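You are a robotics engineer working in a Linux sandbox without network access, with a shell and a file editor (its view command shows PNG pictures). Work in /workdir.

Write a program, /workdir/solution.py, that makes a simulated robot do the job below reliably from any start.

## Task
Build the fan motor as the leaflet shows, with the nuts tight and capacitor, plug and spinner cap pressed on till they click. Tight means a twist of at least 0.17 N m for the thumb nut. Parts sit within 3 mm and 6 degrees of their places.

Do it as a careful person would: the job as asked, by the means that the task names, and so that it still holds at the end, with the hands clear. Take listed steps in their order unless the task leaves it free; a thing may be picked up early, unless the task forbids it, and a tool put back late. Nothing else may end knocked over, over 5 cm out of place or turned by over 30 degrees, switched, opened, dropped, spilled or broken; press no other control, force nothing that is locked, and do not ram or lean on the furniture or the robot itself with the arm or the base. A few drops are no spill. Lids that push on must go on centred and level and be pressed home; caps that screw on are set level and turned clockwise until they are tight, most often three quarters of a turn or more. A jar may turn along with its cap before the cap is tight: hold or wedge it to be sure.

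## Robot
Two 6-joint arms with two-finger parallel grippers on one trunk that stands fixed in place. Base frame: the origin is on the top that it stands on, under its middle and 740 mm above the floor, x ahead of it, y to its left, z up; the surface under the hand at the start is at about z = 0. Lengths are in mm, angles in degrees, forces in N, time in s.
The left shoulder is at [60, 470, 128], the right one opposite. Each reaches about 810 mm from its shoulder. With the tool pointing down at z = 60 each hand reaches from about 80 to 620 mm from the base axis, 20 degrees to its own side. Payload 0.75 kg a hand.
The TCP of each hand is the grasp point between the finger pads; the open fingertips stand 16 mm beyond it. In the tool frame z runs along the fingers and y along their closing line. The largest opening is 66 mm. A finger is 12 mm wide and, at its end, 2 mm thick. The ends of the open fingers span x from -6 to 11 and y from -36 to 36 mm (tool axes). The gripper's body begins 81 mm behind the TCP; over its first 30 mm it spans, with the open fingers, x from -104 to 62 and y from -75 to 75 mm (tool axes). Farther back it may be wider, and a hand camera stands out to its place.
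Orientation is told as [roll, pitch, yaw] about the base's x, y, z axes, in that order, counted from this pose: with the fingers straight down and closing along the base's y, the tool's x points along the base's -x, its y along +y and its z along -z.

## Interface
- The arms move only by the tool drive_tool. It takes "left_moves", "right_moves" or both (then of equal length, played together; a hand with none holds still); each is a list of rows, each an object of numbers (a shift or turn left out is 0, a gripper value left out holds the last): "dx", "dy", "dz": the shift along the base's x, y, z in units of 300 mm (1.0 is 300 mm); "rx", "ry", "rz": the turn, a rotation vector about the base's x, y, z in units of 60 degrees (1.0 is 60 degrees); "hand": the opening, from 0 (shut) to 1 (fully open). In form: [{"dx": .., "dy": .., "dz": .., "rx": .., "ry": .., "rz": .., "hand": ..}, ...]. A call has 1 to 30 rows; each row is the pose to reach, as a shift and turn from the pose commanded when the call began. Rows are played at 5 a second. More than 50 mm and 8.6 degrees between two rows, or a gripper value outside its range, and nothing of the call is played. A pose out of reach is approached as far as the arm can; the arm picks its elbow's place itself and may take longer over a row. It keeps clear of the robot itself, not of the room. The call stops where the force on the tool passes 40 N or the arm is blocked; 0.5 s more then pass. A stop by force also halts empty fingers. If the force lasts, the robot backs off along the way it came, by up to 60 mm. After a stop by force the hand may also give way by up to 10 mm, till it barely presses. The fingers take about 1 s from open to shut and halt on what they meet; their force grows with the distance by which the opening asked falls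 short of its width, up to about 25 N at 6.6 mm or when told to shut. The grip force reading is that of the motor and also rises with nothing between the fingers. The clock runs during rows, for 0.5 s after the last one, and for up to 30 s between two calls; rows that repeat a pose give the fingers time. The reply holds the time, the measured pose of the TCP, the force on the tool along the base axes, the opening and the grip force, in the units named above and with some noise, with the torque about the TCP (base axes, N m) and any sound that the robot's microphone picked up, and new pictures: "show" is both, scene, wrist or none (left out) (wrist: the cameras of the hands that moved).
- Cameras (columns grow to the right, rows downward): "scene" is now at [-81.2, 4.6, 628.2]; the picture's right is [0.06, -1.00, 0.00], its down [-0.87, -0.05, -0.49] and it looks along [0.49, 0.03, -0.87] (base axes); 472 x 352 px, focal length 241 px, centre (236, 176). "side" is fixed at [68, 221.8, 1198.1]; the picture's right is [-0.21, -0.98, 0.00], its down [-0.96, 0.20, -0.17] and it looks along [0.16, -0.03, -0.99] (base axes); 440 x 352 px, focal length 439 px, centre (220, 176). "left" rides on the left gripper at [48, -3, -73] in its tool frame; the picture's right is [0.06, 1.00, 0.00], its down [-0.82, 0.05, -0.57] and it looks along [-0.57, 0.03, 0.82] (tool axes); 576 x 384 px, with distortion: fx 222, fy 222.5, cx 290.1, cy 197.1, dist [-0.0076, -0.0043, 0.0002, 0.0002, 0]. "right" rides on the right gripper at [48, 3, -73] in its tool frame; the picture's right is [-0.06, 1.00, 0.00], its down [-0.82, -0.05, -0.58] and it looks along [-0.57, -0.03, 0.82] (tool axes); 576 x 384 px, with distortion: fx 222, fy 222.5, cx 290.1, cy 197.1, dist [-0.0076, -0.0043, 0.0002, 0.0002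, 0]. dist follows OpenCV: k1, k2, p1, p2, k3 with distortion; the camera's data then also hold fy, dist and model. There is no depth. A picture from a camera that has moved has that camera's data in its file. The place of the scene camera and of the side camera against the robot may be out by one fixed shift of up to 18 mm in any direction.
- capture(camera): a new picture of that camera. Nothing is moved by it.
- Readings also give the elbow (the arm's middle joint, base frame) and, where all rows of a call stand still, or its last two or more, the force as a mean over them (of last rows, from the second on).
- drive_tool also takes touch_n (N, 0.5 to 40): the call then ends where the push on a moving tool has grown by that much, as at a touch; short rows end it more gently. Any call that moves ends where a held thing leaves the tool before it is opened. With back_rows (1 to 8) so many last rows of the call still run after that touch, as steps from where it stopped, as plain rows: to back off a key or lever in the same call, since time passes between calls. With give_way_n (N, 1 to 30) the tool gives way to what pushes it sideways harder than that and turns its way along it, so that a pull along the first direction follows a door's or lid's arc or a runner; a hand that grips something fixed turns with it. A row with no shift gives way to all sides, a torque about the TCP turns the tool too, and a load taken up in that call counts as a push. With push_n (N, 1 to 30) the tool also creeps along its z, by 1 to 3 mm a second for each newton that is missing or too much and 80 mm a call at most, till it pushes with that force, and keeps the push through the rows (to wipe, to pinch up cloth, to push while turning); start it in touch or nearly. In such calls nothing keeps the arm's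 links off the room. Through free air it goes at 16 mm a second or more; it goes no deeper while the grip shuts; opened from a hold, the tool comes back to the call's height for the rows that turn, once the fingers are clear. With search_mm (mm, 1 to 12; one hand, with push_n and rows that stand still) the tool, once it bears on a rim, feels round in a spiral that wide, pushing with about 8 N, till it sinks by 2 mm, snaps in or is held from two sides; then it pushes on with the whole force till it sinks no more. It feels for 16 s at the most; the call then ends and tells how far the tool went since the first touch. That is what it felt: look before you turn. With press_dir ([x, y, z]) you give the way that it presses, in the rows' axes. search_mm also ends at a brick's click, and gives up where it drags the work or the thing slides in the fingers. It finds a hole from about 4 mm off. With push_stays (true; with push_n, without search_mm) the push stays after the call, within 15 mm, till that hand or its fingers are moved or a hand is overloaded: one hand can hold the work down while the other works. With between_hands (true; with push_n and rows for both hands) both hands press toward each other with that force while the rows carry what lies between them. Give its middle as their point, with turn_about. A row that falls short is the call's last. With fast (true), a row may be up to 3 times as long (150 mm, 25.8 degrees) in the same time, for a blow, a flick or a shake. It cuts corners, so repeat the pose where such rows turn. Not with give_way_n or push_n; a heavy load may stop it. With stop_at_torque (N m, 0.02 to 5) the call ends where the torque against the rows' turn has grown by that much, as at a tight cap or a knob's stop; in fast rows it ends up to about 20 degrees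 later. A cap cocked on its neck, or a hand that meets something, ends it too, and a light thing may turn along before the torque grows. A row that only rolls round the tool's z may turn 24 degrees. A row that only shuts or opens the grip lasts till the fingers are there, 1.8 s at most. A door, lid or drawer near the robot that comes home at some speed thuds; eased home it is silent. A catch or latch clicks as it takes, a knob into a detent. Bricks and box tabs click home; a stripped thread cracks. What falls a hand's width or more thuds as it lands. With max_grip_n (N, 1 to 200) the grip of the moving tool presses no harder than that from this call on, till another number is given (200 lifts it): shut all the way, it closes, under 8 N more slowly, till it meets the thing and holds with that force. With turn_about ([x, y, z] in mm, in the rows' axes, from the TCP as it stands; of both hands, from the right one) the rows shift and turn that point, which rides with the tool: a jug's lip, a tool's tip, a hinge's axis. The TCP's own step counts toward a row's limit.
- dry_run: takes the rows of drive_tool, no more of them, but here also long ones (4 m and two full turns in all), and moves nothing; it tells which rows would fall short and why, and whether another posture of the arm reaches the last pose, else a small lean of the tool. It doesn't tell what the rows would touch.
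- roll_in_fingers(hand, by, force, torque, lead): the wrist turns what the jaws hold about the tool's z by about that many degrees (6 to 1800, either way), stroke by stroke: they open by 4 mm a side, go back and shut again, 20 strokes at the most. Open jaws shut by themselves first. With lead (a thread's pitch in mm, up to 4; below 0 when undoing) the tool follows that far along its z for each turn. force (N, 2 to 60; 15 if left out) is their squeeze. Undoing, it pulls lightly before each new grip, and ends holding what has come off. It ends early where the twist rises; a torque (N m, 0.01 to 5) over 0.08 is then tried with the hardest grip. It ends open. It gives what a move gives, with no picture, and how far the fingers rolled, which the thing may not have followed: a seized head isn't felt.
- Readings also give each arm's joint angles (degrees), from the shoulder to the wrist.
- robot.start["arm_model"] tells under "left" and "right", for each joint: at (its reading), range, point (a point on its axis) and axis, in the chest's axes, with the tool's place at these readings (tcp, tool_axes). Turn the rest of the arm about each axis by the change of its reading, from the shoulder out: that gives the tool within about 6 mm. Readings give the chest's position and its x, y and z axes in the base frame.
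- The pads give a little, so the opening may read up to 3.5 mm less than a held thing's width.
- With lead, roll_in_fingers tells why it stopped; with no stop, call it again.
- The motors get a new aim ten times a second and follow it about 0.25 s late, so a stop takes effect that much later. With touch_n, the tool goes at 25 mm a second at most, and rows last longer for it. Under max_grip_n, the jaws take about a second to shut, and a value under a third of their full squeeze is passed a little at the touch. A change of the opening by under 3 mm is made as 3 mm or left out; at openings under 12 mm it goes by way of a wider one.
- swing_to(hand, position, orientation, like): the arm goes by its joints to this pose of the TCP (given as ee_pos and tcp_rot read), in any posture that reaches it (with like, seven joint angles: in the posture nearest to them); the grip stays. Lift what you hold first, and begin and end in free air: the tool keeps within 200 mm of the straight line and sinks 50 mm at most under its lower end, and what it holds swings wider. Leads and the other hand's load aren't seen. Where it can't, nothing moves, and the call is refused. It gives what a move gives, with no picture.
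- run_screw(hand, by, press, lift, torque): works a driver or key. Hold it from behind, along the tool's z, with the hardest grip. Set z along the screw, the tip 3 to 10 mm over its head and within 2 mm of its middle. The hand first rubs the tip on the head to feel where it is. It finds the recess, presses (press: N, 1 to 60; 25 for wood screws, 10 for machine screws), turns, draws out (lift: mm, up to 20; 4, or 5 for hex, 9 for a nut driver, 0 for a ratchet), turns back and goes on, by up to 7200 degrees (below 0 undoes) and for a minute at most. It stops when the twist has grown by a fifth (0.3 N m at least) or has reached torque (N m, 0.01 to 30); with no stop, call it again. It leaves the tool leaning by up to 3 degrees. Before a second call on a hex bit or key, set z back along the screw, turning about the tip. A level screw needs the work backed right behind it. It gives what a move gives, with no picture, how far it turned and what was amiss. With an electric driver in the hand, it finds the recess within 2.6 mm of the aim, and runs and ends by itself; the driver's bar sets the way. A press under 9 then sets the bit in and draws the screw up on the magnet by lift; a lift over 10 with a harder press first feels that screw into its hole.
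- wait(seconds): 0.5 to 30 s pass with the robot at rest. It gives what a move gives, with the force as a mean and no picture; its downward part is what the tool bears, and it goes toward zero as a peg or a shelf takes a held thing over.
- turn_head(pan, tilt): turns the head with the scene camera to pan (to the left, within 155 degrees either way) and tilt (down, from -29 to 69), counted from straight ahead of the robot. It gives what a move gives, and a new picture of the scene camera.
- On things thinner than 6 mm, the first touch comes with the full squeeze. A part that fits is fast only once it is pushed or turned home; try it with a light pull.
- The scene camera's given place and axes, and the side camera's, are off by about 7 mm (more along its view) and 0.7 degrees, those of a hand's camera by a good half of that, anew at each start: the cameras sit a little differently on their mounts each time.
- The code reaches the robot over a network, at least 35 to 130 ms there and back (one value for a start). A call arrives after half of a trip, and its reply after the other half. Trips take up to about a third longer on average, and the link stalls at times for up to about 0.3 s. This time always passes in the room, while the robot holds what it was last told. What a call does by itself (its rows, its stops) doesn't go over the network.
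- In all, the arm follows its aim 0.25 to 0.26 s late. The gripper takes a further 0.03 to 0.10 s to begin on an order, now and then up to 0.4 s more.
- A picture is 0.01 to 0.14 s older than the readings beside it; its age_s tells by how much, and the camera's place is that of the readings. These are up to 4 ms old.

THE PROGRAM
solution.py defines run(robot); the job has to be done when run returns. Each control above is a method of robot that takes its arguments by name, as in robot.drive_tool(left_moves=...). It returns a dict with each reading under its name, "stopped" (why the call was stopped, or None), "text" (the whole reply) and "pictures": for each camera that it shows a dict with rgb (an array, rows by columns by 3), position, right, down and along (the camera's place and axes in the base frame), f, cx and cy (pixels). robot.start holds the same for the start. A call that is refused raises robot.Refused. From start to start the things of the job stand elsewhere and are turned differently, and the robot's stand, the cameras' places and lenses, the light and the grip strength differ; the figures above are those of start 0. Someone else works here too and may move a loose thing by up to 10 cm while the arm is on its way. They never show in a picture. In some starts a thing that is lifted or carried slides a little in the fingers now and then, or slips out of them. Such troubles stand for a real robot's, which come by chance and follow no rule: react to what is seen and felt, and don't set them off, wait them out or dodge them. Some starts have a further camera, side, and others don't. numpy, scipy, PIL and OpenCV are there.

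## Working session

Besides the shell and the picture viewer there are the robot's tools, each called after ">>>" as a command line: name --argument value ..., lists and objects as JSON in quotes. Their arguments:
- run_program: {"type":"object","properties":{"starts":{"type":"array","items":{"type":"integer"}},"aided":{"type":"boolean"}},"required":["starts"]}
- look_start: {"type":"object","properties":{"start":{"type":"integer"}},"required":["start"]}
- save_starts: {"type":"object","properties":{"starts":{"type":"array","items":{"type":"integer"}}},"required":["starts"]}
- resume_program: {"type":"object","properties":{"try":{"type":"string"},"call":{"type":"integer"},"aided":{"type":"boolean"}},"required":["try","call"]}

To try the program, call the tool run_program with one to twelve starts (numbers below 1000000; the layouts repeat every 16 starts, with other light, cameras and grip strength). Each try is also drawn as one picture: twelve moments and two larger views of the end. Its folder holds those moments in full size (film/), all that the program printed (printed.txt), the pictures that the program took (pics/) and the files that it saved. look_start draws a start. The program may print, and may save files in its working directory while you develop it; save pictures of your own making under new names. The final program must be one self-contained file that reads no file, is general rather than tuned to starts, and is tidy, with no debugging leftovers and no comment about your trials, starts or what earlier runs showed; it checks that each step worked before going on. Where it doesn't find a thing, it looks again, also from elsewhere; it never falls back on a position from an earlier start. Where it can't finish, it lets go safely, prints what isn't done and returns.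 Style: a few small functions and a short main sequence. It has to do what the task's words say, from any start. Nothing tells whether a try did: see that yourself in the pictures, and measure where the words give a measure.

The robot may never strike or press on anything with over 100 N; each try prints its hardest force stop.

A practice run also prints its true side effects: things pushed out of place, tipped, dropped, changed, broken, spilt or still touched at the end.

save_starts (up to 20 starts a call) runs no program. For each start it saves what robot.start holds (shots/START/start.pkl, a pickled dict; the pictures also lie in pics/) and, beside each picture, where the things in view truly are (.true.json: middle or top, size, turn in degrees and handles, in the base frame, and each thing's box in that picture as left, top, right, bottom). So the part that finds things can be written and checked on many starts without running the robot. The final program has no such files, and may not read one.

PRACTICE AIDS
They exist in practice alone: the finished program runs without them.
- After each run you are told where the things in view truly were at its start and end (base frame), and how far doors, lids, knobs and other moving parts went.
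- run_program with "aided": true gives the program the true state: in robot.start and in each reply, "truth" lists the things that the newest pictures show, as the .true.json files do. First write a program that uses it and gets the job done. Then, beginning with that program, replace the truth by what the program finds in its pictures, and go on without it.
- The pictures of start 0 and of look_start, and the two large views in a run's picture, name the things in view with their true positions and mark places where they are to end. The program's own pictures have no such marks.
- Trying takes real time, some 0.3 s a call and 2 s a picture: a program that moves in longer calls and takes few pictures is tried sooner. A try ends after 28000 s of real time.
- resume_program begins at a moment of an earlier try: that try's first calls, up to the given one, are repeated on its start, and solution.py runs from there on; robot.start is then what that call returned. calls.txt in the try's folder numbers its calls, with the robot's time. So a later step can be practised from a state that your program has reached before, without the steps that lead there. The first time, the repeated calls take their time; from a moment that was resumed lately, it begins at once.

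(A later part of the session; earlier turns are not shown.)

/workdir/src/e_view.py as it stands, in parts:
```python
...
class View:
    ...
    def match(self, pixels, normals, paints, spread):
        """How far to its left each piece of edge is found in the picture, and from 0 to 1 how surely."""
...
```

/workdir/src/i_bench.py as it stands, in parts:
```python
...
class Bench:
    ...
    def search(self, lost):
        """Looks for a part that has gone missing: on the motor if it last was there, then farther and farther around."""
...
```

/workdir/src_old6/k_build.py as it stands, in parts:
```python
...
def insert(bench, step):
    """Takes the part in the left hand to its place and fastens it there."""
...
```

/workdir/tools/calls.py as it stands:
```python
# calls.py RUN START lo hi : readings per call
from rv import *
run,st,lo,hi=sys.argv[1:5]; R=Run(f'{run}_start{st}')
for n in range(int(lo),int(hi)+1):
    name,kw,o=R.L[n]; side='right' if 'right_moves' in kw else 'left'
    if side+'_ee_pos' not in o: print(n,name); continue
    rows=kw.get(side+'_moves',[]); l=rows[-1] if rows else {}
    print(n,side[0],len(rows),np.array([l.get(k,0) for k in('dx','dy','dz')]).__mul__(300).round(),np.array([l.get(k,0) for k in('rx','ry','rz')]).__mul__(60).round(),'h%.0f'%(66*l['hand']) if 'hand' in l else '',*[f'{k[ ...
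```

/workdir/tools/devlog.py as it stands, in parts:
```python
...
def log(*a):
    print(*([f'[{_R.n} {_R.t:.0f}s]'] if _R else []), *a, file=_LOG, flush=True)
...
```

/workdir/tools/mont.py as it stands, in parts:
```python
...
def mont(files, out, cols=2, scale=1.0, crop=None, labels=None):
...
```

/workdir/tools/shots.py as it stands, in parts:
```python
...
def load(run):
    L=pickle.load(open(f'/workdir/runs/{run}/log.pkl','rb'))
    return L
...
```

```bash
cd /workdir; python3 - <<'EOF'
import re,glob,collections,numpy as np
R=collections.defaultdict(list)
for f in sorted(glob.glob('runs/019_*/dev.txt')):
    for l in open(f):
        m=re.search(r'TRIAL (\w+) (\w) h ([\d.-]+) ([\d.-]+)',l)
        if m: R[m[1],m[2]].append((float(m[3]),float(m[4])))
for k,v in sorted(R.items()):
    v=np.array(v); rim=9 if k[0]=='plug' else 8.5
    print(k,len(v),'h1<rim-1.2: %.2f'%(v[:,0]<rim-1.2).mean(),'h2<rim-1.2: %.2f'%(v[:,1]<rim-1.2).mean(),np.sort(v[:,1]))
EOF
grep -A12 -E "^\[(29[2-9]|30[01]) " runs/019_start64/dev.txt | cut -c1-200 | head -24; python3 tools/calls.py 019 64 294 303 j | cut -c1-250; echo; grep -E "^\[(1[6-9][0-9]|2[01][0-9]) " runs/019_start66/dev.txt | grep -v "trim off\|spot" | cut -c1-190;  python3 tools/calls.py 019 66 196 199 j | cut -c1-250; python3 tools/calls.py 019 66 212 218 j | cut -c1-250
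```

```text
('capacitor', 'B') 27 h1<rim-1.2: 0.74 h2<rim-1.2: 0.78 [3.3 4.3 4.5 5.  5.1 5.1 5.2 5.3 5.4 5.6 5.6 5.8 5.8 5.8 5.8 5.9 6.1 6.4
 6.6 6.7 7.1 7.7 8.1 8.1 8.5 8.5 9.7]
('capacitor', 'C') 27 h1<rim-1.2: 0.44 h2<rim-1.2: 0.48 [4.  4.8 5.2 5.4 5.5 5.6 5.7 5.8 6.2 6.2 6.5 6.9 7.2 7.4 7.7 7.8 7.8 7.8
 7.9 7.9 8.  8.  8.1 8.1 8.1 8.6 8.8]
('capacitor', 'E') 27 h1<rim-1.2: 0.33 h2<rim-1.2: 0.44 [ 4.9  5.5  5.6  5.6  5.7  5.9  6.   6.4  6.9  6.9  7.1  7.2  7.6  7.7
  7.9  8.   8.   8.   8.1  8.1  8.1  8.2  8.2  8.3  8.6  8.9 22.2]
('plug', 'B') 33 h1<rim-1.2: 0.55 h2<rim-1.2: 0.88 [5.  5.9 6.3 6.3 6.3 6.3 6.4 6.4 6.5 6.6 6.8 6.9 6.9 6.9 7.  7.  7.1 7.1
 7.1 7.2 7.2 7.2 7.3 7.4 7.4 7.5 7.7 7.7 7.7 8.2 8.4 9.2 9.6]
('plug', 'C') 33 h1<rim-1.2: 0.64 h2<rim-1.2: 0.85 [4.6 4.9 5.3 5.6 5.7 5.8 5.9 6.  6.1 6.3 6.4 6.6 6.6 6.6 6.7 6.7 6.7 6.7
 6.8 6.9 7.  7.3 7.4 7.4 7.5 7.6 7.6 7.7 7.8 7.8 7.8 7.8 8.3]
('plug', 'E') 33 h1<rim-1.2: 0.42 h2<rim-1.2: 0.61 [6.2 6.3 6.3 6.3 6.5 6.6 6.6 6.7 6.7 6.8 7.  7.  7.2 7.3 7.6 7.6 7.6 7.6
 7.7 7.7 7.8 7.9 7.9 8.  8.  8.2 8.3 8.4 8.5 8.6 8.7 8.9 8.9]
[293 784s]     trim off [ 2.43  2.89 -6.3 ] tilt [3.32 0.18 0.53] lead [  0.09  10.72 -16.86  -4.37   9.62  -4.83] push 2.8
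[294 785s]     trim off [ 2.36  2.38 -6.8 ] tilt [3.32 0.19 0.33] lead [-0.19  1.57 -0.59 -0.33  0.42 -0.35] push 3.0
[295 786s]     trim off [ 2.39  1.85 -6.43] tilt [3.01 0.32 0.36] lead [-0.09  1.57 -0.59 -0.33  0.42 -0.35] push 6.4
[296 787s]   over rim [-1. -1.] [-2.54 -1.75  6.35]
[297 789s]   wedged 8.5 [-11.35  21.06  18.24   5.18  -4.17   0.26] push 4.4
[298 790s]  TRIAL capacitor E h 18.2 22.2 clicked False TRUE [-18.3  42.1  19.2] tilt 42
[299 791s]    STOP stopped in row 2 (left hand): the force on the tool passed its limit at 48 N (the readings are from after the stop); the commanded pose is now the measured one
[299 791s]    hold capacitor gap 36.7 len 372 [0.37] [ 0.67  0.37  1.32 -2.45  1.42 -1.29] TRUE [-1.9  7.7 -2.3] tilt 42
[299 791s]    base share 0.39 len 3754 [ 0.75 -0.32  0.9   0.12  0.16  0.01]
[301 794s]     trim off [ 10.44 -26.67 -18.52] tilt [-7.55  9.02 -0.08] lead [ -3.44   8.73 -19.59   8.56   4.8   -5.66] push -0.2
[301 794s] MISHAP a move was refused (row 1 steps farther than a row can; nothing moved) None
[301 794s]   put capacitor cost 1.6218369844474467 at [302.   348.    -0.15] axis [ 0. -0.  1.]
[301 794s] MISHAP a move was refused (row 1 steps farther than a row can; nothing moved) None
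[301 794s] UNFINISHED a move was refused (row 1 steps farther than a row can; nothing moved)
[301 794s] END [15]
294 l 2 [3. 2. 0.] [0. 0. 0.]  -> [308.5, 56.9, 65.4] [  4.  40. -88.] F [-2.  3.  3.] T -0.07 gap 36.7   [66.3, 61.9, 0.0, 28.1, -22.1, 125.1, -30.6]
295 l 2 [-0.  0. -4.] [3. 0. 1.]  -> [308.4, 57.3, 65.0] [  4.  41. -88.] F [  2. -11.   6.] T -0.12 gap 36.7   [66.4, 62.2, 0.0, 27.8, -22.4, 125.4, -30.6]
296 l 2 [ 2.  1. -4.] [3. 0. 1.]  -> [308.1, 57.3, 64.9] [  5.  41. -88.] F [  5. -19.   8.] T -0.17 gap 36.7   [66.5, 62.1, 0.0, 28.1, -22.8, 125.2, -30.6]
297 l 21 [  4. -18.   8.] [-8.  3.  1.]  -> [306.9, 58.7, 65.9] [  5.  41. -87.] F [-1.  1.  4.] T -0.09 gap 36.7   [66.5, 61.7, 0.0, 28.8, -22.5, 125.4, -29.9]
298 l 3 [-6. 18.  0.] [ 7. -4.  0.]  -> [302.4, 71.6, 69.3] [ 12.  46. -83.] F [ 11. -25.   9.] T 0.38 gap 36.7   [68.0, 59.2, 0.0, 35.9, -27.4, 124.9, -27.6]
299 l 4 [-4. 12. 24.] [ 5. -5. -0.]  -> [302.5, 71.4, 70.6] [ 15.  46. -81.] F [-2.  6. -2.] T -0.07 gap 36.7 the force on the tool passed its limit  [68.6, 58.2, 0.0, 37.8, -28.7, 123.6, -26.2]
300 l 1 [ 1. -1.  9.] [-1. -0.  0.]  -> [301.9, 71.1, 74.0] [ 14.  46. -81.] F [-1.  4. -2.] T 0.01 gap 36.7   [68.4, 58.2, 0.0, 36.9, -28.4, 124.4, -26.6]
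301 l 9 [ 16. -27.   4.] [-15.  13.  -0.]  touch=10 -> [306.7, 61.8, 77.1] [  7.  42. -85.] F [-2.  5. -0.] T 0.04 gap 36.7   [66.9, 59.9, 0.0, 30.5, -24.1, 125.6, -29.2]

[160 521s]  TRIAL plug E h 6.7 6.6 clicked False TRUE [ 67.6 -79.6 -23.8] tilt 0
[161 522s]    hold plug gap 22.8 len 319 [0.56] [-0.03  0.3  -0.07 -0.61 -0.17 -0.1 ] TRUE [ 72.2 -84.6 -39.7] tilt 0
[161 522s]    base share 0.46 len 2616 [ 0.56  0.45  0.31  0.27 -0.12  0.16]
[167 532s]    hold plug gap 22.8 len 315 [0.57] [-0.12 -0.93  0.46  1.94  0.18  0.51] TRUE [ 66.9 -81.3 -43.8] tilt 0
[167 532s]    base share 0.45 len 2805 [ 0.41  0.31  0.31  0.3  -0.14  0.13]
[171 536s]   over rim [-1.  1.] [-0.12 -0.9  -0.83]
[172 540s]   wedged 9 [-3.08  1.75  6.31 -0.47 -0.31  0.1 ] push 1.6
[174 542s]   sunk [-3.73  1.87  6.25 -0.39 -0.11 -0.2 ] push -1.0
[176 545s]   pressed 14 short by 18.2 push 0.9 None
[178 549s]   pressed 22 short by 15.7 push 3.1 None
[178 549s]  PECK plug (0, 0) height 3.8 IN
[180 552s]    base share 0.43 len 2556 [ 0.26  0.07 -0.12  0.24 -0.1   0.12]
[180 552s]  SEEN plug released at 4.5 [0.79 0.78 0.81] [ 1.81  1.82 -0.    0.52  9.6  -1.3 ] OFF TRUE [ 63.7 -81.  -23.2] tilt 0
[188 563s]   pressed 22 short by 9.7 push 19.5 None
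[190 565s]   pressed 30 short by 9.5 push 19.5 None
[190 565s]   TAMPED -0.5
[192 568s]    base share 0.42 len 2604 [ 0.38  0.16  0.37  0.17 -0.16  0.13]
[192 568s]  SEEN plug released at -0.5 [0.2  0.45 0.26] [ 2.92  4.45 -0.06  4.2  19.14 -4.24] OFF TRUE [ 60.3 -82.8 -22.9] tilt 0
[192 568s] MISHAP the plug does not sit fast in its place [267.16 164.43  38.1 ]
[194 577s]   on the motor [0.54 0.59 0.34 0.21]
[194 577s]  fitting 5.092161724113995 0.0 11.6 0.3
[194 577s]  plans [1.75]
[194 577s]  plan plug [264.43 163.3   36.57] direct left cost 1.8 lean 0 width 12 tool tilt 4
[196 584s]    refit plug q 0.59 [0.84 0.85] [5.98 1.65 2.18 1.56 6.42 3.2 ]
[196 584s] MISHAP the plug lies the other way round None
[196 584s] UNFINISHED the plug lies the other way round
[196 584s] STEP 15 capacitor cpu 80
[196 584s]  fitting 0.19322636060201986 0.0 38.0 0.0
[196 584s]  plans [ inf 6.99 8.27]
[196 584s]  plan capacitor [ 144.89 -198.26   15.55] move left cost 7.0 lean 45 width 38 tool tilt 39
[197 591s]    STOP stopped in row 14 (left hand): the force on the tool passed its limit at 43 N (the readings are from after the stop); the commanded pose is now the measured one
[198 592s] MISHAP the hand met something on its way None
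[198 592s]  fitting 0.1337057930271206 0.0 38.0 0.0
[198 592s]  plans [ inf 6.88 8.27]
[198 592s]  plan capacitor [ 144.89 -198.26   15.55] move left cost 6.9 lean 45 width 38 tool tilt 39
[200 601s]    refit capacitor q 0.76 [0.44 0.49] [ 2.01 -0.17 -2.3  -2.69 -0.21  0.34]
[205 608s]    at grip [-1.82  0.83 -0.81 -0.45 -0.66 -0.22] push 0.4
[206 609s]    gripped gap 37.0 (width 38.0) force 32.6
[207 611s]    hold capacitor gap 37.0 len 616 [0.45] [-2.94 -0.86  0.01  3.21 -6.41 -0.74] TRUE [-31.8 -53.8  28.2] tilt 0
[207 611s]   put capacitor cost 3.2288505111743913 at [110.   144.    -0.15] axis [-0. -0.  1.]
[209 617s]    hold capacitor gap 37.0 len 615 [0.39] [-0.21  0.17  0.07  0.07  0.05 -0.24] TRUE [-34.2 -51.4 -59. ] tilt 0
[217 625s] MISHAP a move was refused (row 1 steps farther than a row can; nothing moved) None
[217 625s] UNFINISHED a move was refused (row 1 steps farther than a row can; nothing moved)
[217 625s] END [14, 15]
196 l 7 [ 15. -20. -17.] [ -1.  -1. -14.] h34 -> [266.2, 161.1, 88.9] [-2. -6. -7.] F [-2.  3. -0.] T 0.01 gap 33.5   [58.1, 4.7, 0.0, 112.0, -4.1, 57.9, 53.0]
197 l 22 [ -79. -265.  -13.] [ -5. -32. -72.] h53 -> [270.2, 46.1, 86.0] [  3. -19. -44.] F [  3. -12.   2.] T 0.44 gap 49.2 the force on the tool passed its limit  [67.9, 16.7, 0.0, 97.7, -13.4, 50.1, 32.1]
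198 l 3 [ 2. -3. 53.] [-3. -1.  0.]  -> [272.1, 49.0, 126.8] [  3. -20. -45.] F [-0. -0. -3.] T -0.01 gap 48.5   [67.7, 13.4, 0.0, 94.4, -12.7, 56.1, 29.2]
199 l 22 [-145. -213.  -70.] [ -4. -27. -56.] h53 -> [130.0, -160.2, 70.0] [  29.  -30. -113.] F [-0.  5.  0.] T 0.07 gap 52.5   [88.3, 38.0, 0.0, 72.7, -27.7, 34.0, 1.6]
212 l 1 [ 0. -1. -2.] [-0.  1.  0.]  -> [98.0, -73.9, 83.7] [  33.  -25. -122.] F [-0. -0. -0.] T 0.06 gap 37.0   [92.3, 21.8, 0.0, 97.8, -38.3, 28.9, 6.3]
213 l 22 [ -1.  46. -14.] [ 13. -12. -10.]  touch=6 -> [98.0, -74.0, 83.8] [  33.  -25. -122.] F [-1. -2. -0.] T 0.05 gap 37.0   [92.3, 21.8, 0.0, 97.8, -38.3, 28.9, 6.3]
214 l 22 [ -2.  48. -17.] [ 14. -12. -10.]  touch=6 -> [98.1, -74.0, 84.0] [  33.  -25. -122.] F [ 0. -1. -1.] T 0.04 gap 37.0   [92.3, 21.8, 0.0, 97.8, -38.3, 28.9, 6.3]
215 l 22 [ -2.  47. -26.] [ 15. -12. -10.]  touch=6 -> [98.1, -74.1, 84.2] [  33.  -25. -122.] F [ 0. -0. -1.] T 0.05 gap 37.0   [92.3, 21.8, 0.0, 97.8, -38.3, 28.8, 6.3]
216 l 22 [ -3.  49. -17.] [ 15. -12. -11.]  touch=6 -> [98.0, -74.3, 84.3] [  33.  -25. -122.] F [-1. -1. -1.] T 0.06 gap 37.0   [92.3, 21.8, 0.0, 97.8, -38.3, 28.8, 6.3]
217 l 10 [-2. 22. -7.] [ 6. -5. -5.]  touch=6 -> [98.1, -74.4, 84.5] [  33.  -25. -122.] F [ 0. -0. -0.] T 0.02 gap 37.0   [92.3, 21.7, 0.0, 97.8, -38.3, 28.8, 6.3]Traceback (most recent call last):
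  File "/workdir/tools/calls.py", line 5, in <module>
    name,kw,o=R.L[n]; side='right' if 'right_moves' in kw else 'left'
              ~~~^^^
IndexError: list index out of range
Traceback (most recent call last):
  File "/workdir/tools/calls.py", line 5, in <module>
    name,kw,o=R.L[n]; side='right' if 'right_moves' in kw else 'left'
              ~~~^^^
IndexError: list index out of range
```

```bash
cd /workdir; python3 tools/calls.py 019 66 207 211 j | cut -c1-250; python3 - <<'EOF'
import sys; sys.path.insert(0,'tools')
import pickle,glob,re,collections
def L(f):
    o=[]; f=open(f,'rb')
    while True:
        try: o.append(pickle.load(f))
        except EOFError: return o
l=L('runs/019_start66/log.pkl')
for n in (208,209,213): print(n, {k:v for k,v in l[n][2].items() if k not in ('pictures','truth','text') and not k.startswith(('right','left','chest'))}, l[n][2]['text'][:600].replace('\n',' | '))
C=collections.Counter()
for f in sorted(glob.glob('runs/01[5-9]_*/log.pkl')):
    for n,(name,kw,o) in enumerate(L(f)):
        t=o.get('text','').split('\n')
        for x in t:
            if not re.match(r'^(left|right|time_s|chest|head|truth)',x): C[re.sub(r'[-\d.]+','#',x)[:170]]+=1
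for k,v in C.most_common(40): print(v,k)
EOF
```

```text
207 l 6 [ 1. -3. 66.] [-3. -0.  0.]  -> [124.4, -191.8, 59.2] [  32.  -32. -118.] F [-1.  0. -3.] T -0.05 gap 37.0   [88.8, 43.8, 0.0, 65.9, -29.2, 31.4, 0.6]
208 l 22 [-70. 298. -19.] [ 43. -36. -30.]  -> [99.2, -76.9, 83.4] [  34.  -25. -122.] F [-0. -5. -2.] T -0.08 gap 37.0   [92.3, 22.2, 0.0, 97.5, -39.6, 28.7, 7.3]
209 l 16 [ 31.  30. -31.] [ 27. -23. -19.]  -> [98.0, -74.9, 83.9] [  34.  -24. -123.] F [-1. -5. -1.] T -0.08 gap 37.0   [92.3, 21.9, 0.0, 97.8, -38.7, 28.7, 5.7]
210 l 22 [ -8. 173. -54.] [ 51. -45. -37.]  -> [98.5, -74.1, 83.7] [  34.  -24. -123.] F [-1. -2. -1.] T -0.1 gap 37.0   [92.3, 21.8, 0.0, 97.8, -38.7, 28.9, 6.1]
211 l 5 [ -2.  38. -19.] [12. -9. -8.]  -> [98.4, -74.0, 83.8] [  33.  -24. -123.] F [ 0. -2. -2.] T -0.08 gap 37.0   [92.3, 21.8, 0.0, 97.8, -38.6, 28.9, 6.1]
208 {'stopped': None, 'time_s': 616.2, 'head pan, tilt': [18.4, 56.1], 'stops so far': '1, the hardest at 43 N'} time_s: 616.2 | left_ee_pos: [99.2, -76.9, 83.4] | left_tcp_rot: [33.7, -24.7, -122.5] | left_ft_force: [-0.1, -4.9, -2.4] | left_wrist_torque: [-0.11, 0.01, -0.08] | left_finger_gap: 37.0 | left_finger_force: 32.9 | left_joint angles: [92.3, 22.2, 0.0, 97.5, -39.6, 28.7, 7.3] | left_elbow: [52.9, 301.1, 382.9] | left hand out of reach, approached as far as the arm can: row 11 (row 11: the arm would meet the robot's body; short by 18.0 mm and 5.0 degrees) | right_ee_pos: [244.4, -400.5, 260.2] | right_tcp_rot: [1.1, 0.9, 18.5] | right_ft_force: [0.5, -0.6, 0.0] | right_wrist_torque: [0.03, 0.04, 0.01] | right_finger_gap:
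209 {'stopped': None, 'time_s': 617.0, 'head pan, tilt': [18.4, 56.1], 'stops so far': '1, the hardest at 43 N'} time_s: 617.0 | left_ee_pos: [98.0, -74.9, 83.9] | left_tcp_rot: [33.6, -24.2, -123.1] | left_ft_force: [-1.1, -5.0, -1.3] | left_wrist_torque: [-0.04, 0.01, -0.08] | left_finger_gap: 37.0 | left_finger_force: 33.1 | left_joint angles: [92.3, 21.9, 0.0, 97.8, -38.7, 28.7, 5.7] | left_elbow: [52.9, 302.9, 383.9] | left hand out of reach, approached as far as the arm can: row 1 (row 1: the arm would meet the robot's body; short by 13.0 mm and 4.0 degrees) | right_ee_pos: [244.4, -400.5, 260.2] | right_tcp_rot: [1.1, 0.9, 18.5] | right_ft_force: [0.3, -0.5, 0.1] | right_wrist_torque: [-0.01, 0.01, 0.02] | right_finger_gap: 
213 {'stopped': None, 'time_s': 621.0, 'head pan, tilt': [18.4, 56.1], 'stops so far': '1, the hardest at 43 N'} time_s: 621.0 | left_ee_pos: [98.0, -74.0, 83.8] | left_tcp_rot: [33.0, -24.6, -122.1] | left_ft_force: [-0.9, -2.0, -0.4] | left_wrist_torque: [0.13, -0.07, 0.05] | left_finger_gap: 37.0 | left_finger_force: 32.4 | left_joint angles: [92.3, 21.8, 0.0, 97.8, -38.3, 28.9, 6.3] | left_elbow: [52.9, 303.1, 385.3] | left hand out of reach, approached as far as the arm can: row 2 (row 2: the arm would meet the robot's body; short by 5.0 mm and 2.0 degrees) | right_ee_pos: [244.4, -400.5, 260.2] | right_tcp_rot: [1.1, 0.9, 18.5] | right_ft_force: [0.6, -0.3, 0.4] | right_wrist_torque: [-0.01, -0.03, -0.02] | right_finger_gap: 
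4769 stops so far: #, the hardest at # N
1495 stops so far: #
1088 stopped in row # (left hand): the force on the tool changed by as much as was asked; the commanded pose now lies on the row's line, as far along as the tool got
192 stopped in row # (right hand): the force on the tool changed by as much as was asked; the commanded pose now lies on the row's line, as far along as the tool got
143 fingers rolled: #
143 strokes: #
112 stopped in row # (left hand): the torque grew by the amount asked; the commanded pose is now the measured one
76 stopped in row # (left hand): the held thing left the tool; the commanded pose is now the measured one
47 heard: snap
29 stopped: the twist at the wrist rose to the torque asked for
26 stopped: the grip shut on nothing
20 stopped in row # (left hand): the force on the tool passed its limit at # N (the readings are from after the stop); the commanded pose is now the measured one
7 stopped in row # (left hand): the arm was blocked (hand on something outside); the commanded pose is now the measured one
6 stopped in row # (right hand): the held thing left the tool; the commanded pose is now the measured one
6 stopped: the force on the tool changed by as much as was asked; the commanded pose is now the measured one
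5 stopped in row # (right hand): the force on the tool passed its limit at # N (the readings are from after the stop); the commanded pose is now the measured one
5 heard: thud
4 stopped in row # (left hand): the arm was blocked; the commanded pose is now the measured one
4 the left tool went since the first touch: [#, #, #]
3 stopped: the arm was blocked (hand on something outside); the commanded pose is now the measured one
2 stopped: it turns too hard, or the strokes slip, at about # N m
2 stopped: the jaws are shut, and hold nothing
2 stopped: the arm has no room for the strokes
1 stopped in row # (left hand): it sank and bears again, or is held from two sides; the commanded pose is now the measured one
```

```bash
cd /workdir; for s in 64 65 70 72; do echo == $s; grep -E "GRIP|   hold|TRIAL" runs/019_start$s/dev.txt | sed -e 's/TRUE.*//; s/clicked False//; s/capacitor/cap./' | awk '/GRIP/{c++} c>0' | awk '/TRIAL/{printf "%s %s %s %s | ", $5,$7,$8,""; next} /hold/{sub(/.*len [0-9]+ /,""); print; next} {print}' | head -24; done
```

```text
== 64
[114 449s]  GRIP plug gap 23.0 [ 0.67  1.31 35.  ]
B 7.0 6.9  | [0.68] [ 0.08 -0.15 -0.34  0.33  0.01  0.19] 
C 6.2 4.6  | [0.66] [-0.03  0.14  0.04 -0.28 -0.06 -0.03] 
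E 6.9 6.3  | [0.67] [-0.17 -0.44  0.32  0.93  0.08  0.44] 
B 6.8 6.8  | [0.67] [ 0.11  0.39 -0.16 -0.85  0.02 -0.36] 
C 6.2 5.7  | [0.66] [-0.16 -0.2   0.32  0.4   0.08  0.27] 
E 7.0 7.0  | [0.67] [ 0.04  0.28 -0.12 -0.56 -0.09 -0.33] 
B 5.8 5.0  | [0.68] [ 0.03 -0.19 -0.03  0.42  0.1   0.16] 
C 7.0 6.9  | [0.67] [-0.04 -0.2   0.02  0.38 -0.01  0.18] 
E 7.3 7.3  | [0.68] [ 0.05  0.32 -0.11 -0.63 -0.09 -0.11] 
[0.68] [-0.01  0.23  0.   -0.47 -0.09 -0.21] 
[0.44] [ 0.82  0.9  -1.22  1.47  2.27  0.41] 
[0.43] [-0.01  0.02  0.09 -0.65 -0.02 -0.18] 
[0.47] [-0.43  0.13 -0.56  0.46 -0.05  0.45] 
[0.53] [ 0.43  0.21 -0.6  -0.39  0.47 -0.08] 
[0.39] [-0.5   0.38  1.12  0.92  0.49  0.22] 
[0.39] [ 0.07  0.18 -0.14 -1.45 -0.26 -0.61] 
[232 690s]  GRIP cap. gap 36.7 [-0.3  -3.58 32.92]
B 6.5 6.1  | [0.34] [ 0.28 -0.06 -0.16 -0.1   0.37 -0.18] 
C 8.0 8.1  | [0.36] [-0.29  0.03  0.17 -0.03 -0.4   0.2 ] 
E 8.1 8.0  | [0.36] [ 0.08  0.07  0.   -0.15  0.15 -0.13] 
B 7.6 7.7  | [0.37] [-0.01  0.   -0.13 -0.04 -0.26  0.09] 
C 7.9 7.9  | [0.31] [ 0.35  0.14 -0.17 -0.37  0.79 -0.05] 
E 8.3 8.3  | [0.33] [-1.07 -0.29 -0.18  0.58 -1.97  1.02] 
== 65
[92 373s]  GRIP plug gap 22.8 [ 0.9   1.46 35.07]
B 7.6 7.4  | [0.63] [-0.08  0.5   0.26 -1.07  0.18 -0.44] 
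C 6.5 5.3  | [0.63] [-0.06  0.1   0.1  -0.25  0.03 -0.11] 
E 6.9 7.0  | [0.62] [-0.06 -0.22 -0.01  0.47 -0.11  0.01] 
B 7.2 7.2  | [0.62] [-0.01  0.06  0.1  -0.14  0.05  0.15] 
C 6.8 6.7  | [0.61] [-0.07 -0.23  0.2   0.43  0.17  0.02] 
E 6.8 6.8  | [0.63] [ 0.    0.2  -0.04 -0.4  -0.13  0.07] 
B 7.1 7.0  | [0.61] [ 0.02  0.03 -0.01 -0.08 -0.08 -0.07] 
C 6.7 6.6  | [0.61] [-0.15 -0.37  0.35  0.77  0.28  0.18] 
E 6.7 6.6  | [0.62] [ 0.1   0.41 -0.28 -0.81 -0.22 -0.27] 
[0.61] [-0.03 -0.33  0.1   0.67  0.12  0.21] 
[0.54] [-0.22  0.65  0.11  0.36 -1.1   0.22] 
[0.52] [ 0.01  0.03  0.01 -0.14 -0.1  -0.16] 
[0.43] [-0.38  0.55  0.74  0.99 -1.65  0.64] 
[0.43] [ 0.08  0.12 -0.04 -1.92 -0.35 -1.05] 
[0.43] [-0.36  0.68  0.86 -0.83 -0.32 -0.12] 
[0.4] [-0.07 -0.01  4.59 -0.13  0.99  0.16] 
[0.42] [-0.05  0.07  0.06 -0.15 -0.07 -0.07] 
[213 611s]  GRIP cap. gap 36.9 [-0.1  -2.11 35.74]
B 5.8 4.5  | [0.38] [-0.   -0.07 -0.04  0.17 -0.08  0.06] 
C 5.9 5.4  | [0.39] [ 0.38  0.05 -0.08 -0.01  0.71 -0.1 ] 
E 7.3 7.1  | [0.38] [-0.41 -0.13  0.27  0.31 -0.52  0.24] 
B 5.4 5.2  | [0.37] [ 0.15 -0.04 -0.29 -0.01 -0.15  0.16] 
C 7.8 7.8  | [0.4] [-0.15  0.08  0.31  0.02  0.18 -0.11] 
== 70
[100 394s]  GRIP plug gap 22.9 [-0.09 -3.72 31.72]
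B 8.4 7.5  | [0.38] [-0.03  0.01 -0.1  -0.11 -0.2   0.06] 
C 8.3 7.4  | [0.38] [ 0.01  0.01 -0.   -0.03 -0.   -0.07] 
E 9.0 8.9  | [0.37] [ 1.44  0.03 -0.55 -0.35  1.94  0.21] 
B 9.3 9.2  | [0.38] [-1.32 -0.01  0.35  0.21 -1.99 -0.12] 
C 8.6 7.8  | [0.39] [-0.04  0.01  0.17  0.04  0.16  0.01] 
E 8.7 8.7  | [0.37] [ 0.71 -0.48 -0.33  0.9   0.86  0.12] 
B 8.2 7.1  | [0.39] [-0.85  0.49  0.21 -1.   -1.47 -0.19] 
C 8.6 8.3  | [0.38] [-0.01  0.16  0.   -0.3  -0.01 -0.  ] 
E 9.4 8.5  | [0.39] [-0.3   0.1   0.04 -0.3  -0.7  -0.16] 
[0.38] [-0.06 -0.04  0.11  0.15  0.01  0.21] 
[0.39] [ 0.02 -0.1  -0.03  0.2  -0.03 -0.14] 
[0.38] [ 0.    0.08  0.04 -0.18  0.    0.11] 
[0.39] [-0.05 -0.05 -0.02  0.09 -0.13 -0.07] 
[0.37] [ 0.    0.05  0.02 -0.12 -0.06  0.02] 
[0.37] [ 0.05 -0.09  0.04  0.19  0.21  0.  ] 
[0.38] [ 0.01  0.07 -0.03 -0.1  -0.1  -0.06] 
[0.38] [-0.03 -0.04  0.04  0.08 -0.09  0.1 ] 
[0.38] [-0.01 -0.02  0.06  0.03  0.07  0.04] 
[0.38] [-0.08  0.01  0.08  0.01 -0.14 -0.06] 
[0.38] [ 0.02  0.06 -0.07 -0.17 -0.07  0.08] 
[0.33] [-0.28  0.13  0.46 -0.21 -0.22  0.46] 
[0.32] [-0.48  0.34  0.92 -0.14  0.9   0.53] 
[0.42] [-0.03 -0.22 -0.02  0.59  0.18 -0.22] 
== 72
[97 400s]  GRIP plug gap 23.2 [ 0.8   0.95 31.64]
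B 7.5 6.3  | [0.61] [ 0.05  0.5  -0.02 -1.13  0.02 -0.36] 
C 6.7 6.3  | [0.6] [-0.11 -0.23  0.17  0.49 -0.01  0.06] 
E 8.3 8.3  | [0.62] [ 0.01 -0.02 -0.09  0.08 -0.06  0.29] 
B 8.3 7.2  | [0.6] [ 0.07  0.13 -0.05 -0.32 -0.   -0.21] 
C 6.6 6.1  | [0.6] [ 0.    0.07 -0.02 -0.17  0.04 -0.16] 
E 6.4 6.3  | [0.59] [-0.05  0.04 -0.06 -0.12 -0.08 -0.09] 
B 6.4 6.3  | [0.61] [-0.13 -0.06  0.08  0.16 -0.2   0.05] 
C 6.8 5.9  | [0.58] [ 0.15 -0.23  3.03  0.63  3.16  0.8 ] 
E 8.1 8.0  | [0.62] [-0.4   0.18  1.09 -0.31  0.45 -0.39] 
[0.62] [-0.3  -0.24  0.83  0.45  0.36  0.27] 
[0.36] [-1.03 -0.11  0.36 -0.03 -0.93 -0.03] 
[0.47] [ 0.   -0.53  0.34 -0.2   1.61 -0.26] 
[0.63] [ 2.59  0.14  1.4  -1.68  6.99 -1.04] 
[0.61] [ 0.41  0.67 -1.02 -1.17 -0.12 -0.61] 
[0.4] [-0.89  0.78  0.75 -0.93 -0.39 -0.07] 
[0.31] [-1.05  0.08  1.72  0.99 -2.79  0.47] 
[0.33] [-0.34 -0.13  0.78  1.45 -0.01  0.56] 
[0.46] [ 1.95  0.82 -1.06 -1.43  2.03  0.37] 
[0.36] [-2.   -0.03  2.66  0.08 -5.9  -0.18] 
[0.37] [ 0.04  0.48  0.6  -0.49  0.58 -0.4 ] 
[0.41] [-0.    0.08  0.54  0.18  0.95  0.14] 
[262 776s]  GRIP cap. gap 36.9 [-0.39 -2.76 35.46]
B 8.5 8.5  | [0.38] [-0.04  0.05  0.2  -0.03  0.12 -0.08] 
```

```bash
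cd /workdir; grep -E "   hold" runs/019_start64/dev.txt | tail -5 | cut -c1-130; cat tools/ds.py; python3 tools/ds.py 019 64 268 299 hold 4 1.0; cp view/m.png view/m1.png; python3 tools/ds.py 019 70 95 130 "" 5 0.9
```

```text
[269 746s]    hold capacitor gap 36.7 len 644 [0.31] [ 0.35  0.14 -0.17 -0.37  0.79 -0.05] TRUE [-66.2  23.6 -35.5] tilt 0
[277 758s]    hold capacitor gap 36.7 len 640 [0.33] [-1.07 -0.29 -0.18  0.58 -1.97  1.02] TRUE [-61.9  28.8 -34.6] tilt 0
[283 768s]    hold capacitor gap 36.7 len 644 [0.35] [ 0.95  0.01  0.12  0.07  1.19 -0.8 ] TRUE [-69.6  29.8 -38.6] tilt 0
[291 780s]    hold capacitor gap 36.7 len 479 [0.36] [-12.39   0.41 -10.81  -0.94 -34.45  -0.02] TRUE [-68.2  32.1 -42.8] tilt 0
[299 791s]    hold capacitor gap 36.7 len 372 [0.37] [ 0.67  0.37  1.32 -2.45  1.42 -1.29] TRUE [-1.9  7.7 -2.3] tilt 42
# montage of dump pictures by call number: ds.py RUN START lo hi [tags regex] [cols] [scale]
import sys,re,glob,cv2,numpy as np
sys.path.insert(0,'/workdir/tools'); from mont import mont
def dumps(run,st):
    L=[l for l in open(f'/workdir/runs/{run}_start{st}/dev.txt') if re.search(r'\]\s+(base share|guide |SEEN|refit|hold )',l)]
    F=sorted(glob.glob(f'/workdir/runs/{run}_start{st}/d_*.jpg'),key=lambda f:int(f.split('/')[-1].split('_')[1]))
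    return [(int(l[1:].split()[0]),f,l) for l,f in zip(L,F)]
if __name__=='__main__':
    run,st,lo,hi=sys.argv[1:5]; tags=sys.argv[5] if len(sys.argv)>5 else '.'; cols=int(sys.argv[6]) if len(sys.argv)>6 else 4; sc=float(sys.argv[7]) if len(sys.argv)>7 else 1
    F=[f for n,f,l in dumps(run,st) if int(lo)<=n<=int(hi) and re.search(tags,f.split('/')[-1])][:24]
    mont(F,'/workdir/view/m.png',cols,sc,labels=['']*len(F)); print(len(F))
3
13
```

View /workdir/view/m1.png

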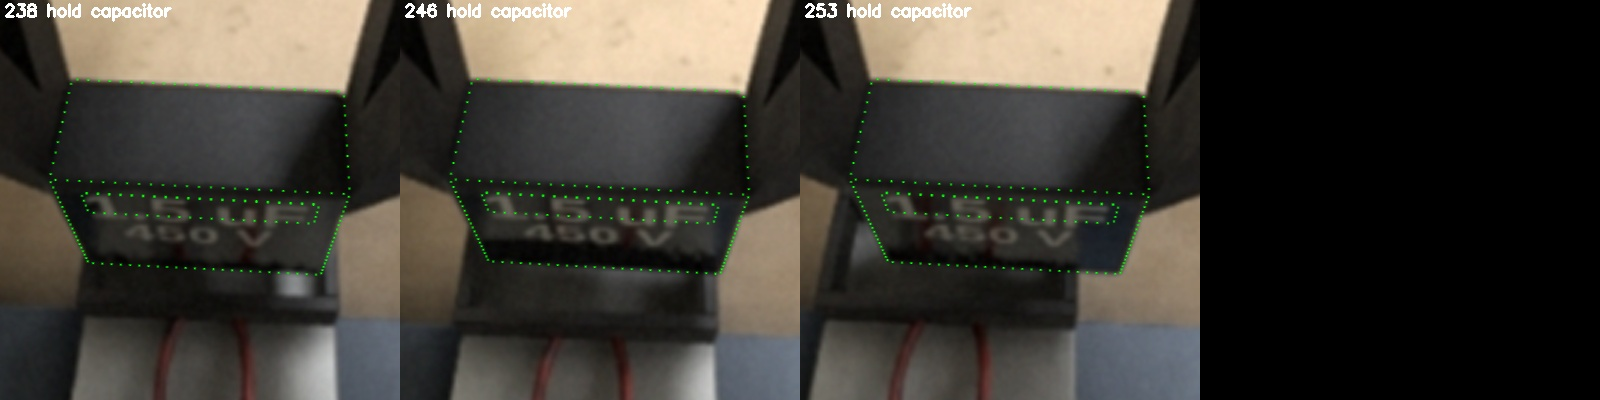

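View /workdir/view/m.png

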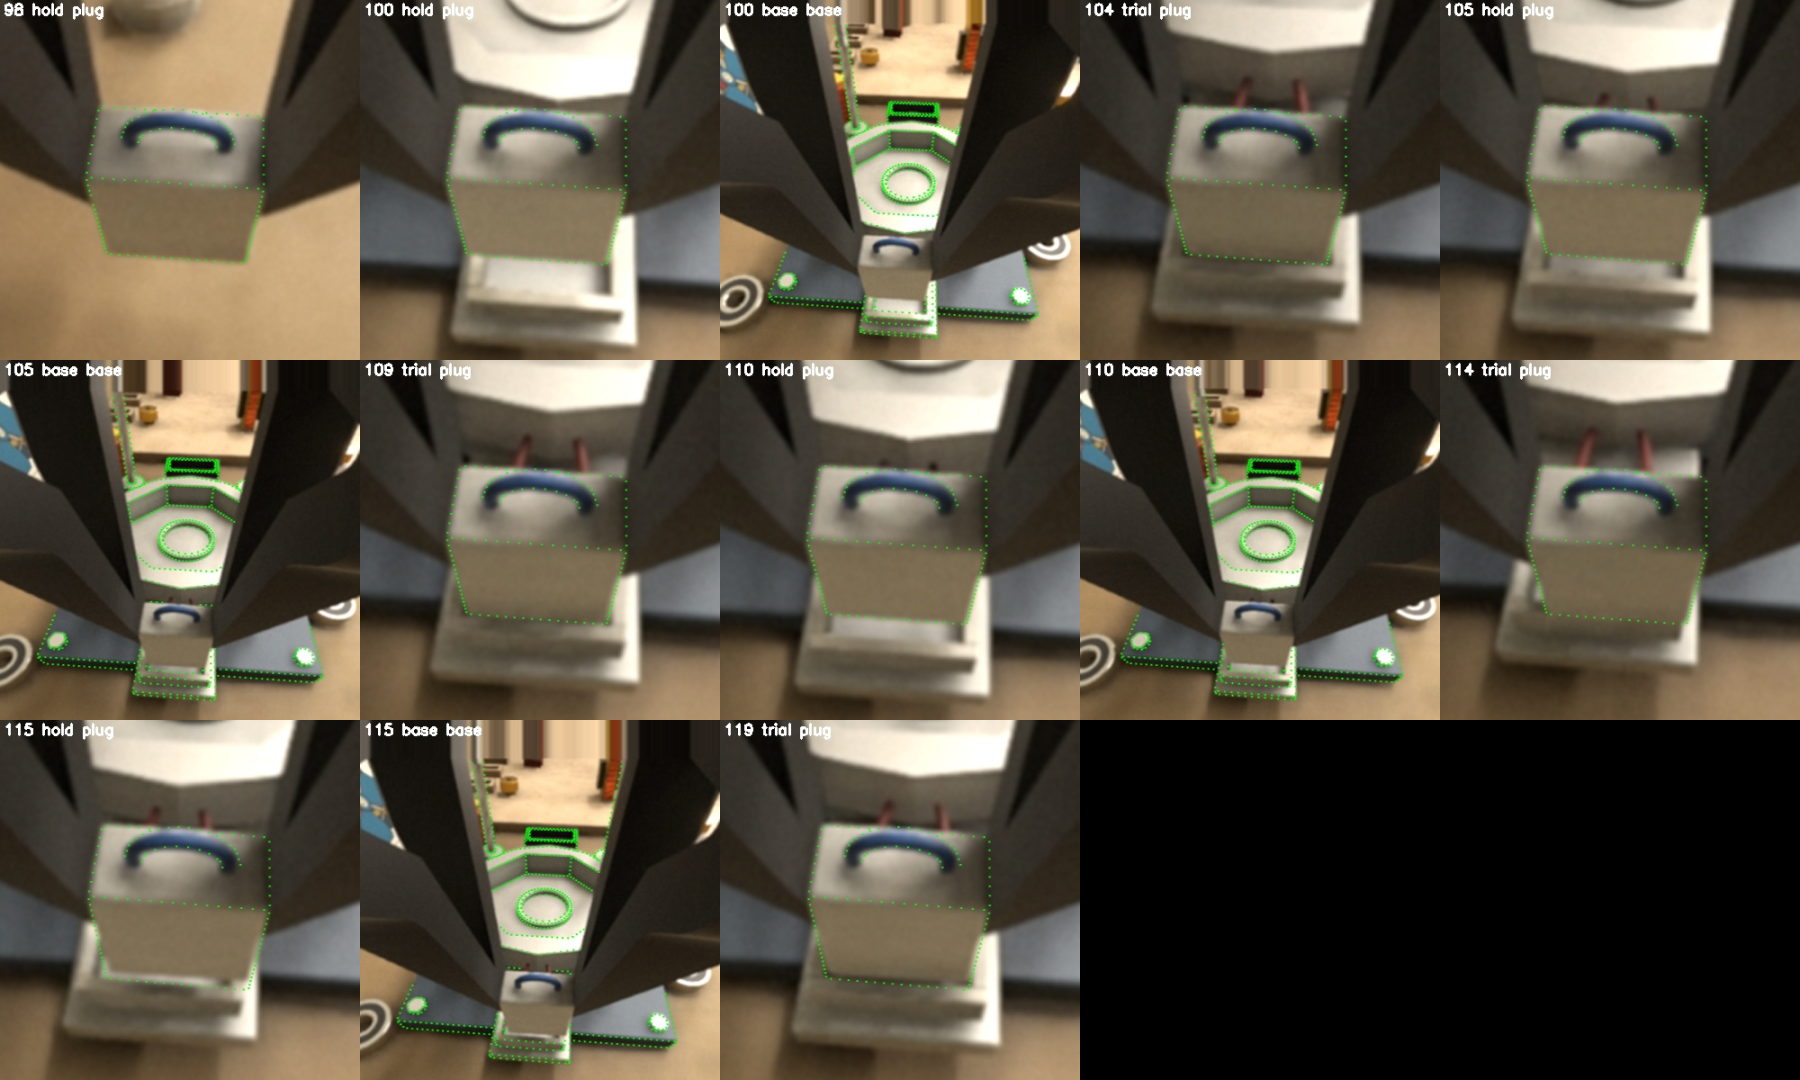

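```bash
cd /workdir; cat > tools/dn.py <<'EOF'
# montage of dumps whose label call number lies in lo..hi (labels read from order of log lines incl. trials)
import sys,re,glob
sys.path.insert(0,'/workdir/tools'); from mont import mont
run,st,lo,hi=sys.argv[1:5]; tags=sys.argv[5]; cols=int(sys.argv[6]); sc=float(sys.argv[7])
L=[l for l in open(f'/workdir/runs/{run}_start{st}/dev.txt') if re.search(r'\]\s+(base share|guide |SEEN|refit|hold |TRIAL)',l)]
F=sorted(glob.glob(f'/workdir/runs/{run}_start{st}/d_*.jpg'),key=lambda f:int(f.split('/')[-1].split('_')[1]))
F=[f for l,f in zip(L,F) if int(lo)<=int(l[1:].split()[0])<=int(hi) and re.search(tags,f.split('/')[-1])][:24]
mont(F,'/workdir/view/m.png',cols,sc,labels=['']*len(F)); print(len(F))
EOF
python3 tools/dn.py 019 66 140 197 "trial|built|refit|hold" 5 0.9; grep -h -E "wedged|sunk|pressed|PECK" runs/019_start{64,65,68,69,71,72,73,74}/dev.txt | grep -B1 -A4 sunk | grep -v "^--" | cut -c1-110 | awk '!/wedged/ || 1' | head -90
```

```text
12
[183 558s]   wedged 9 [-0.22  0.74  6.11 -0.33  0.27  0.2 ] push 1.4
[185 560s]   sunk [-0.65  0.56  4.1  -0.33 -0.03  0.2 ] push 0.4
[187 563s]   sunk [-0.39  0.99 -2.05  0.59  0.65  0.13] push -2.2
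[187 563s]  PECK plug (0, 0) height -2.1 IN
[236 697s]   wedged 8.5 [ 0.48 -0.97  6.45  0.52 -0.61 -0.35] push 4.0
[244 709s]   wedged 8.5 [-3.16 -3.06  8.02 -0.24 -0.43 -0.33] push 3.7
[251 720s]   wedged 8.5 [-6.52 -3.37  8.1  -0.1  -0.19 -0.29] push 2.9
[164 478s]   wedged 9 [ 0.05  1.48  6.   -0.59 -0.46  0.14] push 0.4
[166 480s]   sunk [ 0.14  1.39  4.3  -0.39 -0.45  0.04] push 0.6
[168 483s]   sunk [ 0.14  1.26  0.67  0.19  0.17 -0.03] push 0.1
[170 485s]   pressed 14 short by 10.2 push -6.6 snap
[170 485s]  PECK plug (0, 0) height -1.8 IN
[217 618s]   wedged 8.5 [-0.03 -0.95  5.77  0.34 -0.41  0.27] push 2.0
[225 628s]   wedged 8.5 [ 0.05 -0.4   5.86  0.43 -0.27  0.18] push 1.6
[284 714s]   wedged 8.5 [ 0.14 -1.13  6.13  0.58  0.01  0.22] push 3.0
[286 716s]   sunk [ 0.51 -1.11  4.3   0.28  0.2   0.21] push -3.0
[288 718s]   sunk [ 0.29 -1.03 -0.7   0.58  0.41 -0.29] push -2.3
[288 718s]  PECK capacitor (0, 0) height -0.7 IN
[113 431s]   wedged 9 [-0.43 -0.57  6.61 -0.61 -0.86 -0.  ] push 2.6
[119 440s]   wedged 9 [-0.74 -0.44  7.17 -0.27 -0.35  0.1 ] push 1.1
[124 448s]   wedged 9 [-1.06 -0.32  8.57 -1.2  -1.25  0.52] push -0.8
[172 539s]   wedged 9 [-0.31 -0.59  6.98 -0.57 -0.97  0.1 ] push 3.5
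[174 541s]   sunk [-0.23 -0.41  4.79 -0.57 -0.76  0.01] push -2.8
[176 543s]   sunk [-0.27 -0.56  0.2   0.08  0.2   0.03] push -5.9
[176 543s]  PECK plug (0, 0) height 0.2 IN
[221 668s]   wedged 8.5 [ 2.69 -5.43  9.82 -0.72 -0.15 -0.19] push 4.9
[227 677s]   wedged 8.5 [-1.99 -3.62  7.57 -0.38 -0.32 -0.03] push 2.6
[235 688s]   wedged 8.5 [-5.74 -4.8   7.3   0.15  0.01 -0.04] push 0.6
[294 791s]   wedged 8.5 [ 0.07 -1.96  5.31 -0.1  -0.65  0.12] push 1.6
[296 793s]   sunk [-0.09 -2.02  3.48 -0.49 -0.43  0.31] push -2.5
[298 796s]   pressed 14 short by 9.4 push 1.0 snap
[298 796s]  PECK capacitor (1.1, 0) height -2.6 IN
[103 412s]   wedged 9 [ 0.12  0.48  7.51 -0.55 -0.72 -0.2 ] push 1.3
[110 423s]   wedged 9 [ 0.11  0.64  8.44 -0.64 -0.84  0.01] push 1.7
[166 529s]   wedged 9 [ 0.21  0.34  6.54 -0.59  0.49 -0.09] push 3.3
[168 531s]   sunk [-0.24  0.09  3.8  -0.46 -0.   -0.07] push 0.0
[170 533s]   sunk [-0.2   0.23  0.52  0.14  0.42  0.04] push -4.5
[170 533s]  PECK plug (0, 0) height 0.5 IN
[220 673s]   wedged 8.5 [-0.01 -0.46  6.2   0.51 -0.52  0.25] push 3.0
[228 684s]   wedged 8.5 [-0.19 -0.99  5.9   0.21 -0.25 -0.29] push 2.7
[236 696s]   wedged 8.5 [ 0.11 -0.88  6.    0.53 -0.47  0.1 ] push 4.0
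[293 793s]   wedged 8.5 [ 0.18 -0.47  6.59  0.06 -0.17  0.35] push 1.4
[295 796s]   sunk [ 0.21 -0.49  4.51 -0.35 -0.1   0.17] push -3.2
[297 798s]   sunk [-0.03 -0.41 -0.67  0.34  0.32 -0.04] push -3.8
[297 798s]  PECK capacitor (0, 0) height -0.7 IN
[110 418s]   wedged 9 [-0.09 -0.01  8.16 -1.28 -1.16  0.  ] push 0.3
[117 428s]   wedged 9 [-2.34  0.62  7.92 -0.55 -0.06  0.04] push 3.5
[123 438s]   wedged 9 [-4.37  3.17  8.09 -0.3  -0.08  0.09] push 3.7
[171 514s]   wedged 9 [-0.05 -0.38  7.53 -0.88 -1.11 -0.01] push 2.7
[173 516s]   sunk [ 0.14 -0.46  5.15 -0.69 -0.91 -0.11] push 0.1
[175 518s]   sunk [ 0.16 -0.44  1.35  0.17  0.41 -0.26] push -8.0
[177 521s]   pressed 14 short by 10.3 push -2.3 snap
[177 521s]  PECK plug (0, 0) height -1.7 IN
[217 625s]   wedged 8.5 [ 0.27 -0.54  6.04  0.27 -0.69  0.2 ] push 1.2
[225 637s]   wedged 8.5 [-0.07 -0.31  6.05  0.14 -0.34  0.05] push 1.7
[284 728s]   wedged 8.5 [ 0.29 -0.66  6.52  0.11 -0.62  0.15] push 1.4
[286 730s]   sunk [ 0.26 -0.54  6.83  0.01 -0.42  0.25] push -2.6
[288 733s]   pressed 14 short by 10.4 push 4.9 snap
[288 733s]  PECK capacitor (0, 0) height -1.6 IN
[101 407s]   wedged 9 [-0.11  0.74  7.55 -0.56 -1.16 -0.02] push 2.8
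[106 416s]   wedged 9 [-0.37  0.65  6.68 -0.16  0.16 -0.16] push 3.1
[157 497s]   wedged 9 [-4.    3.14  6.24  0.16 -0.11 -0.11] push 0.8
[159 499s]   sunk [-3.79  3.11  6.04 -0.04 -0.11 -0.2 ] push 1.6
[161 502s]   pressed 14 short by 17.7 push 3.4 None
[163 506s]   pressed 22 short by 11.8 push 29.1 None
[163 506s]  PECK plug (0, 0) height -0.2 IN
[268 785s]   wedged 8.5 [-1.83 -5.22  8.54 -0.44 -0.48 -0.27] push 0.6
[332 882s]   wedged 8.5 [ 0.44 -0.87  6.69  0.43  0.52 -0.07] push 5.5
[334 884s]   sunk [ 0.05 -0.43  4.67  0.33  0.22  0.06] push -3.4
[336 887s]   sunk [ 0.12 -0.77 -0.72  0.63  0.5  -0.35] push -1.9
[336 887s]  PECK capacitor (0, 0) height -0.7 IN
[115 443s]   wedged 9 [-0.15  0.53  7.64 -0.41 -0.48  0.16] push 2.0
[121 452s]   wedged 9 [-0.11  1.11  8.43 -0.23 -0.75 -0.11] push 2.0
[129 464s]   wedged 9 [-3.81  4.96  8.68 -0.03 -0.49  0.29] push 7.0
[191 557s]   wedged 9 [-0.58  2.08  7.61 -0.51 -0.6   0.13] push 1.4
[193 559s]   sunk [-0.44  1.78  6.79 -0.3  -0.3   0.13] push -0.3
[195 563s]   pressed 14 short by 10.8 push 3.2 snap
[195 563s]  PECK plug (1.1, 0) height -1.2 IN
[228 654s]   wedged 8.5 [ 0.22 -0.44  7.26  0.21 -0.61 -0.06] push 1.7
[234 663s]   wedged 8.5 [-2.4  -1.1   8.59 -0.07 -0.27 -0.06] push 3.3
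[297 756s]   wedged 8.5 [-0.02 -0.46  5.83  0.19 -0.05 -0.11] push 2.5
[299 758s]   sunk [-0.09 -0.44  4.75 -0.11  0.15 -0.09] push -2.7
[301 762s]   pressed 14 short by 11.4 push 5.1 snap
[301 762s]  PECK capacitor (0, 0) height -0.6 IN
[113 427s]   wedged 9 [-2.04  3.26  7.78 -0.13 -0.45  0.2 ] push 2.3
[120 437s]   wedged 9 [-1.55  1.34  7.86 -0.26 -0.05  0.36] push 2.6
[171 518s]   wedged 9 [ 0.09 -0.53  7.6  -1.04 -0.52  0.18] push 1.4
[173 520s]   sunk [ 0.52 -0.86  5.13 -0.74 -0.22  0.18] push 0.6
[175 522s]   sunk [ 0.41 -0.86 -0.69  0.44  0.27  0.29] push -3.6
[175 522s]  PECK plug (0, 0) height -0.7 IN
```

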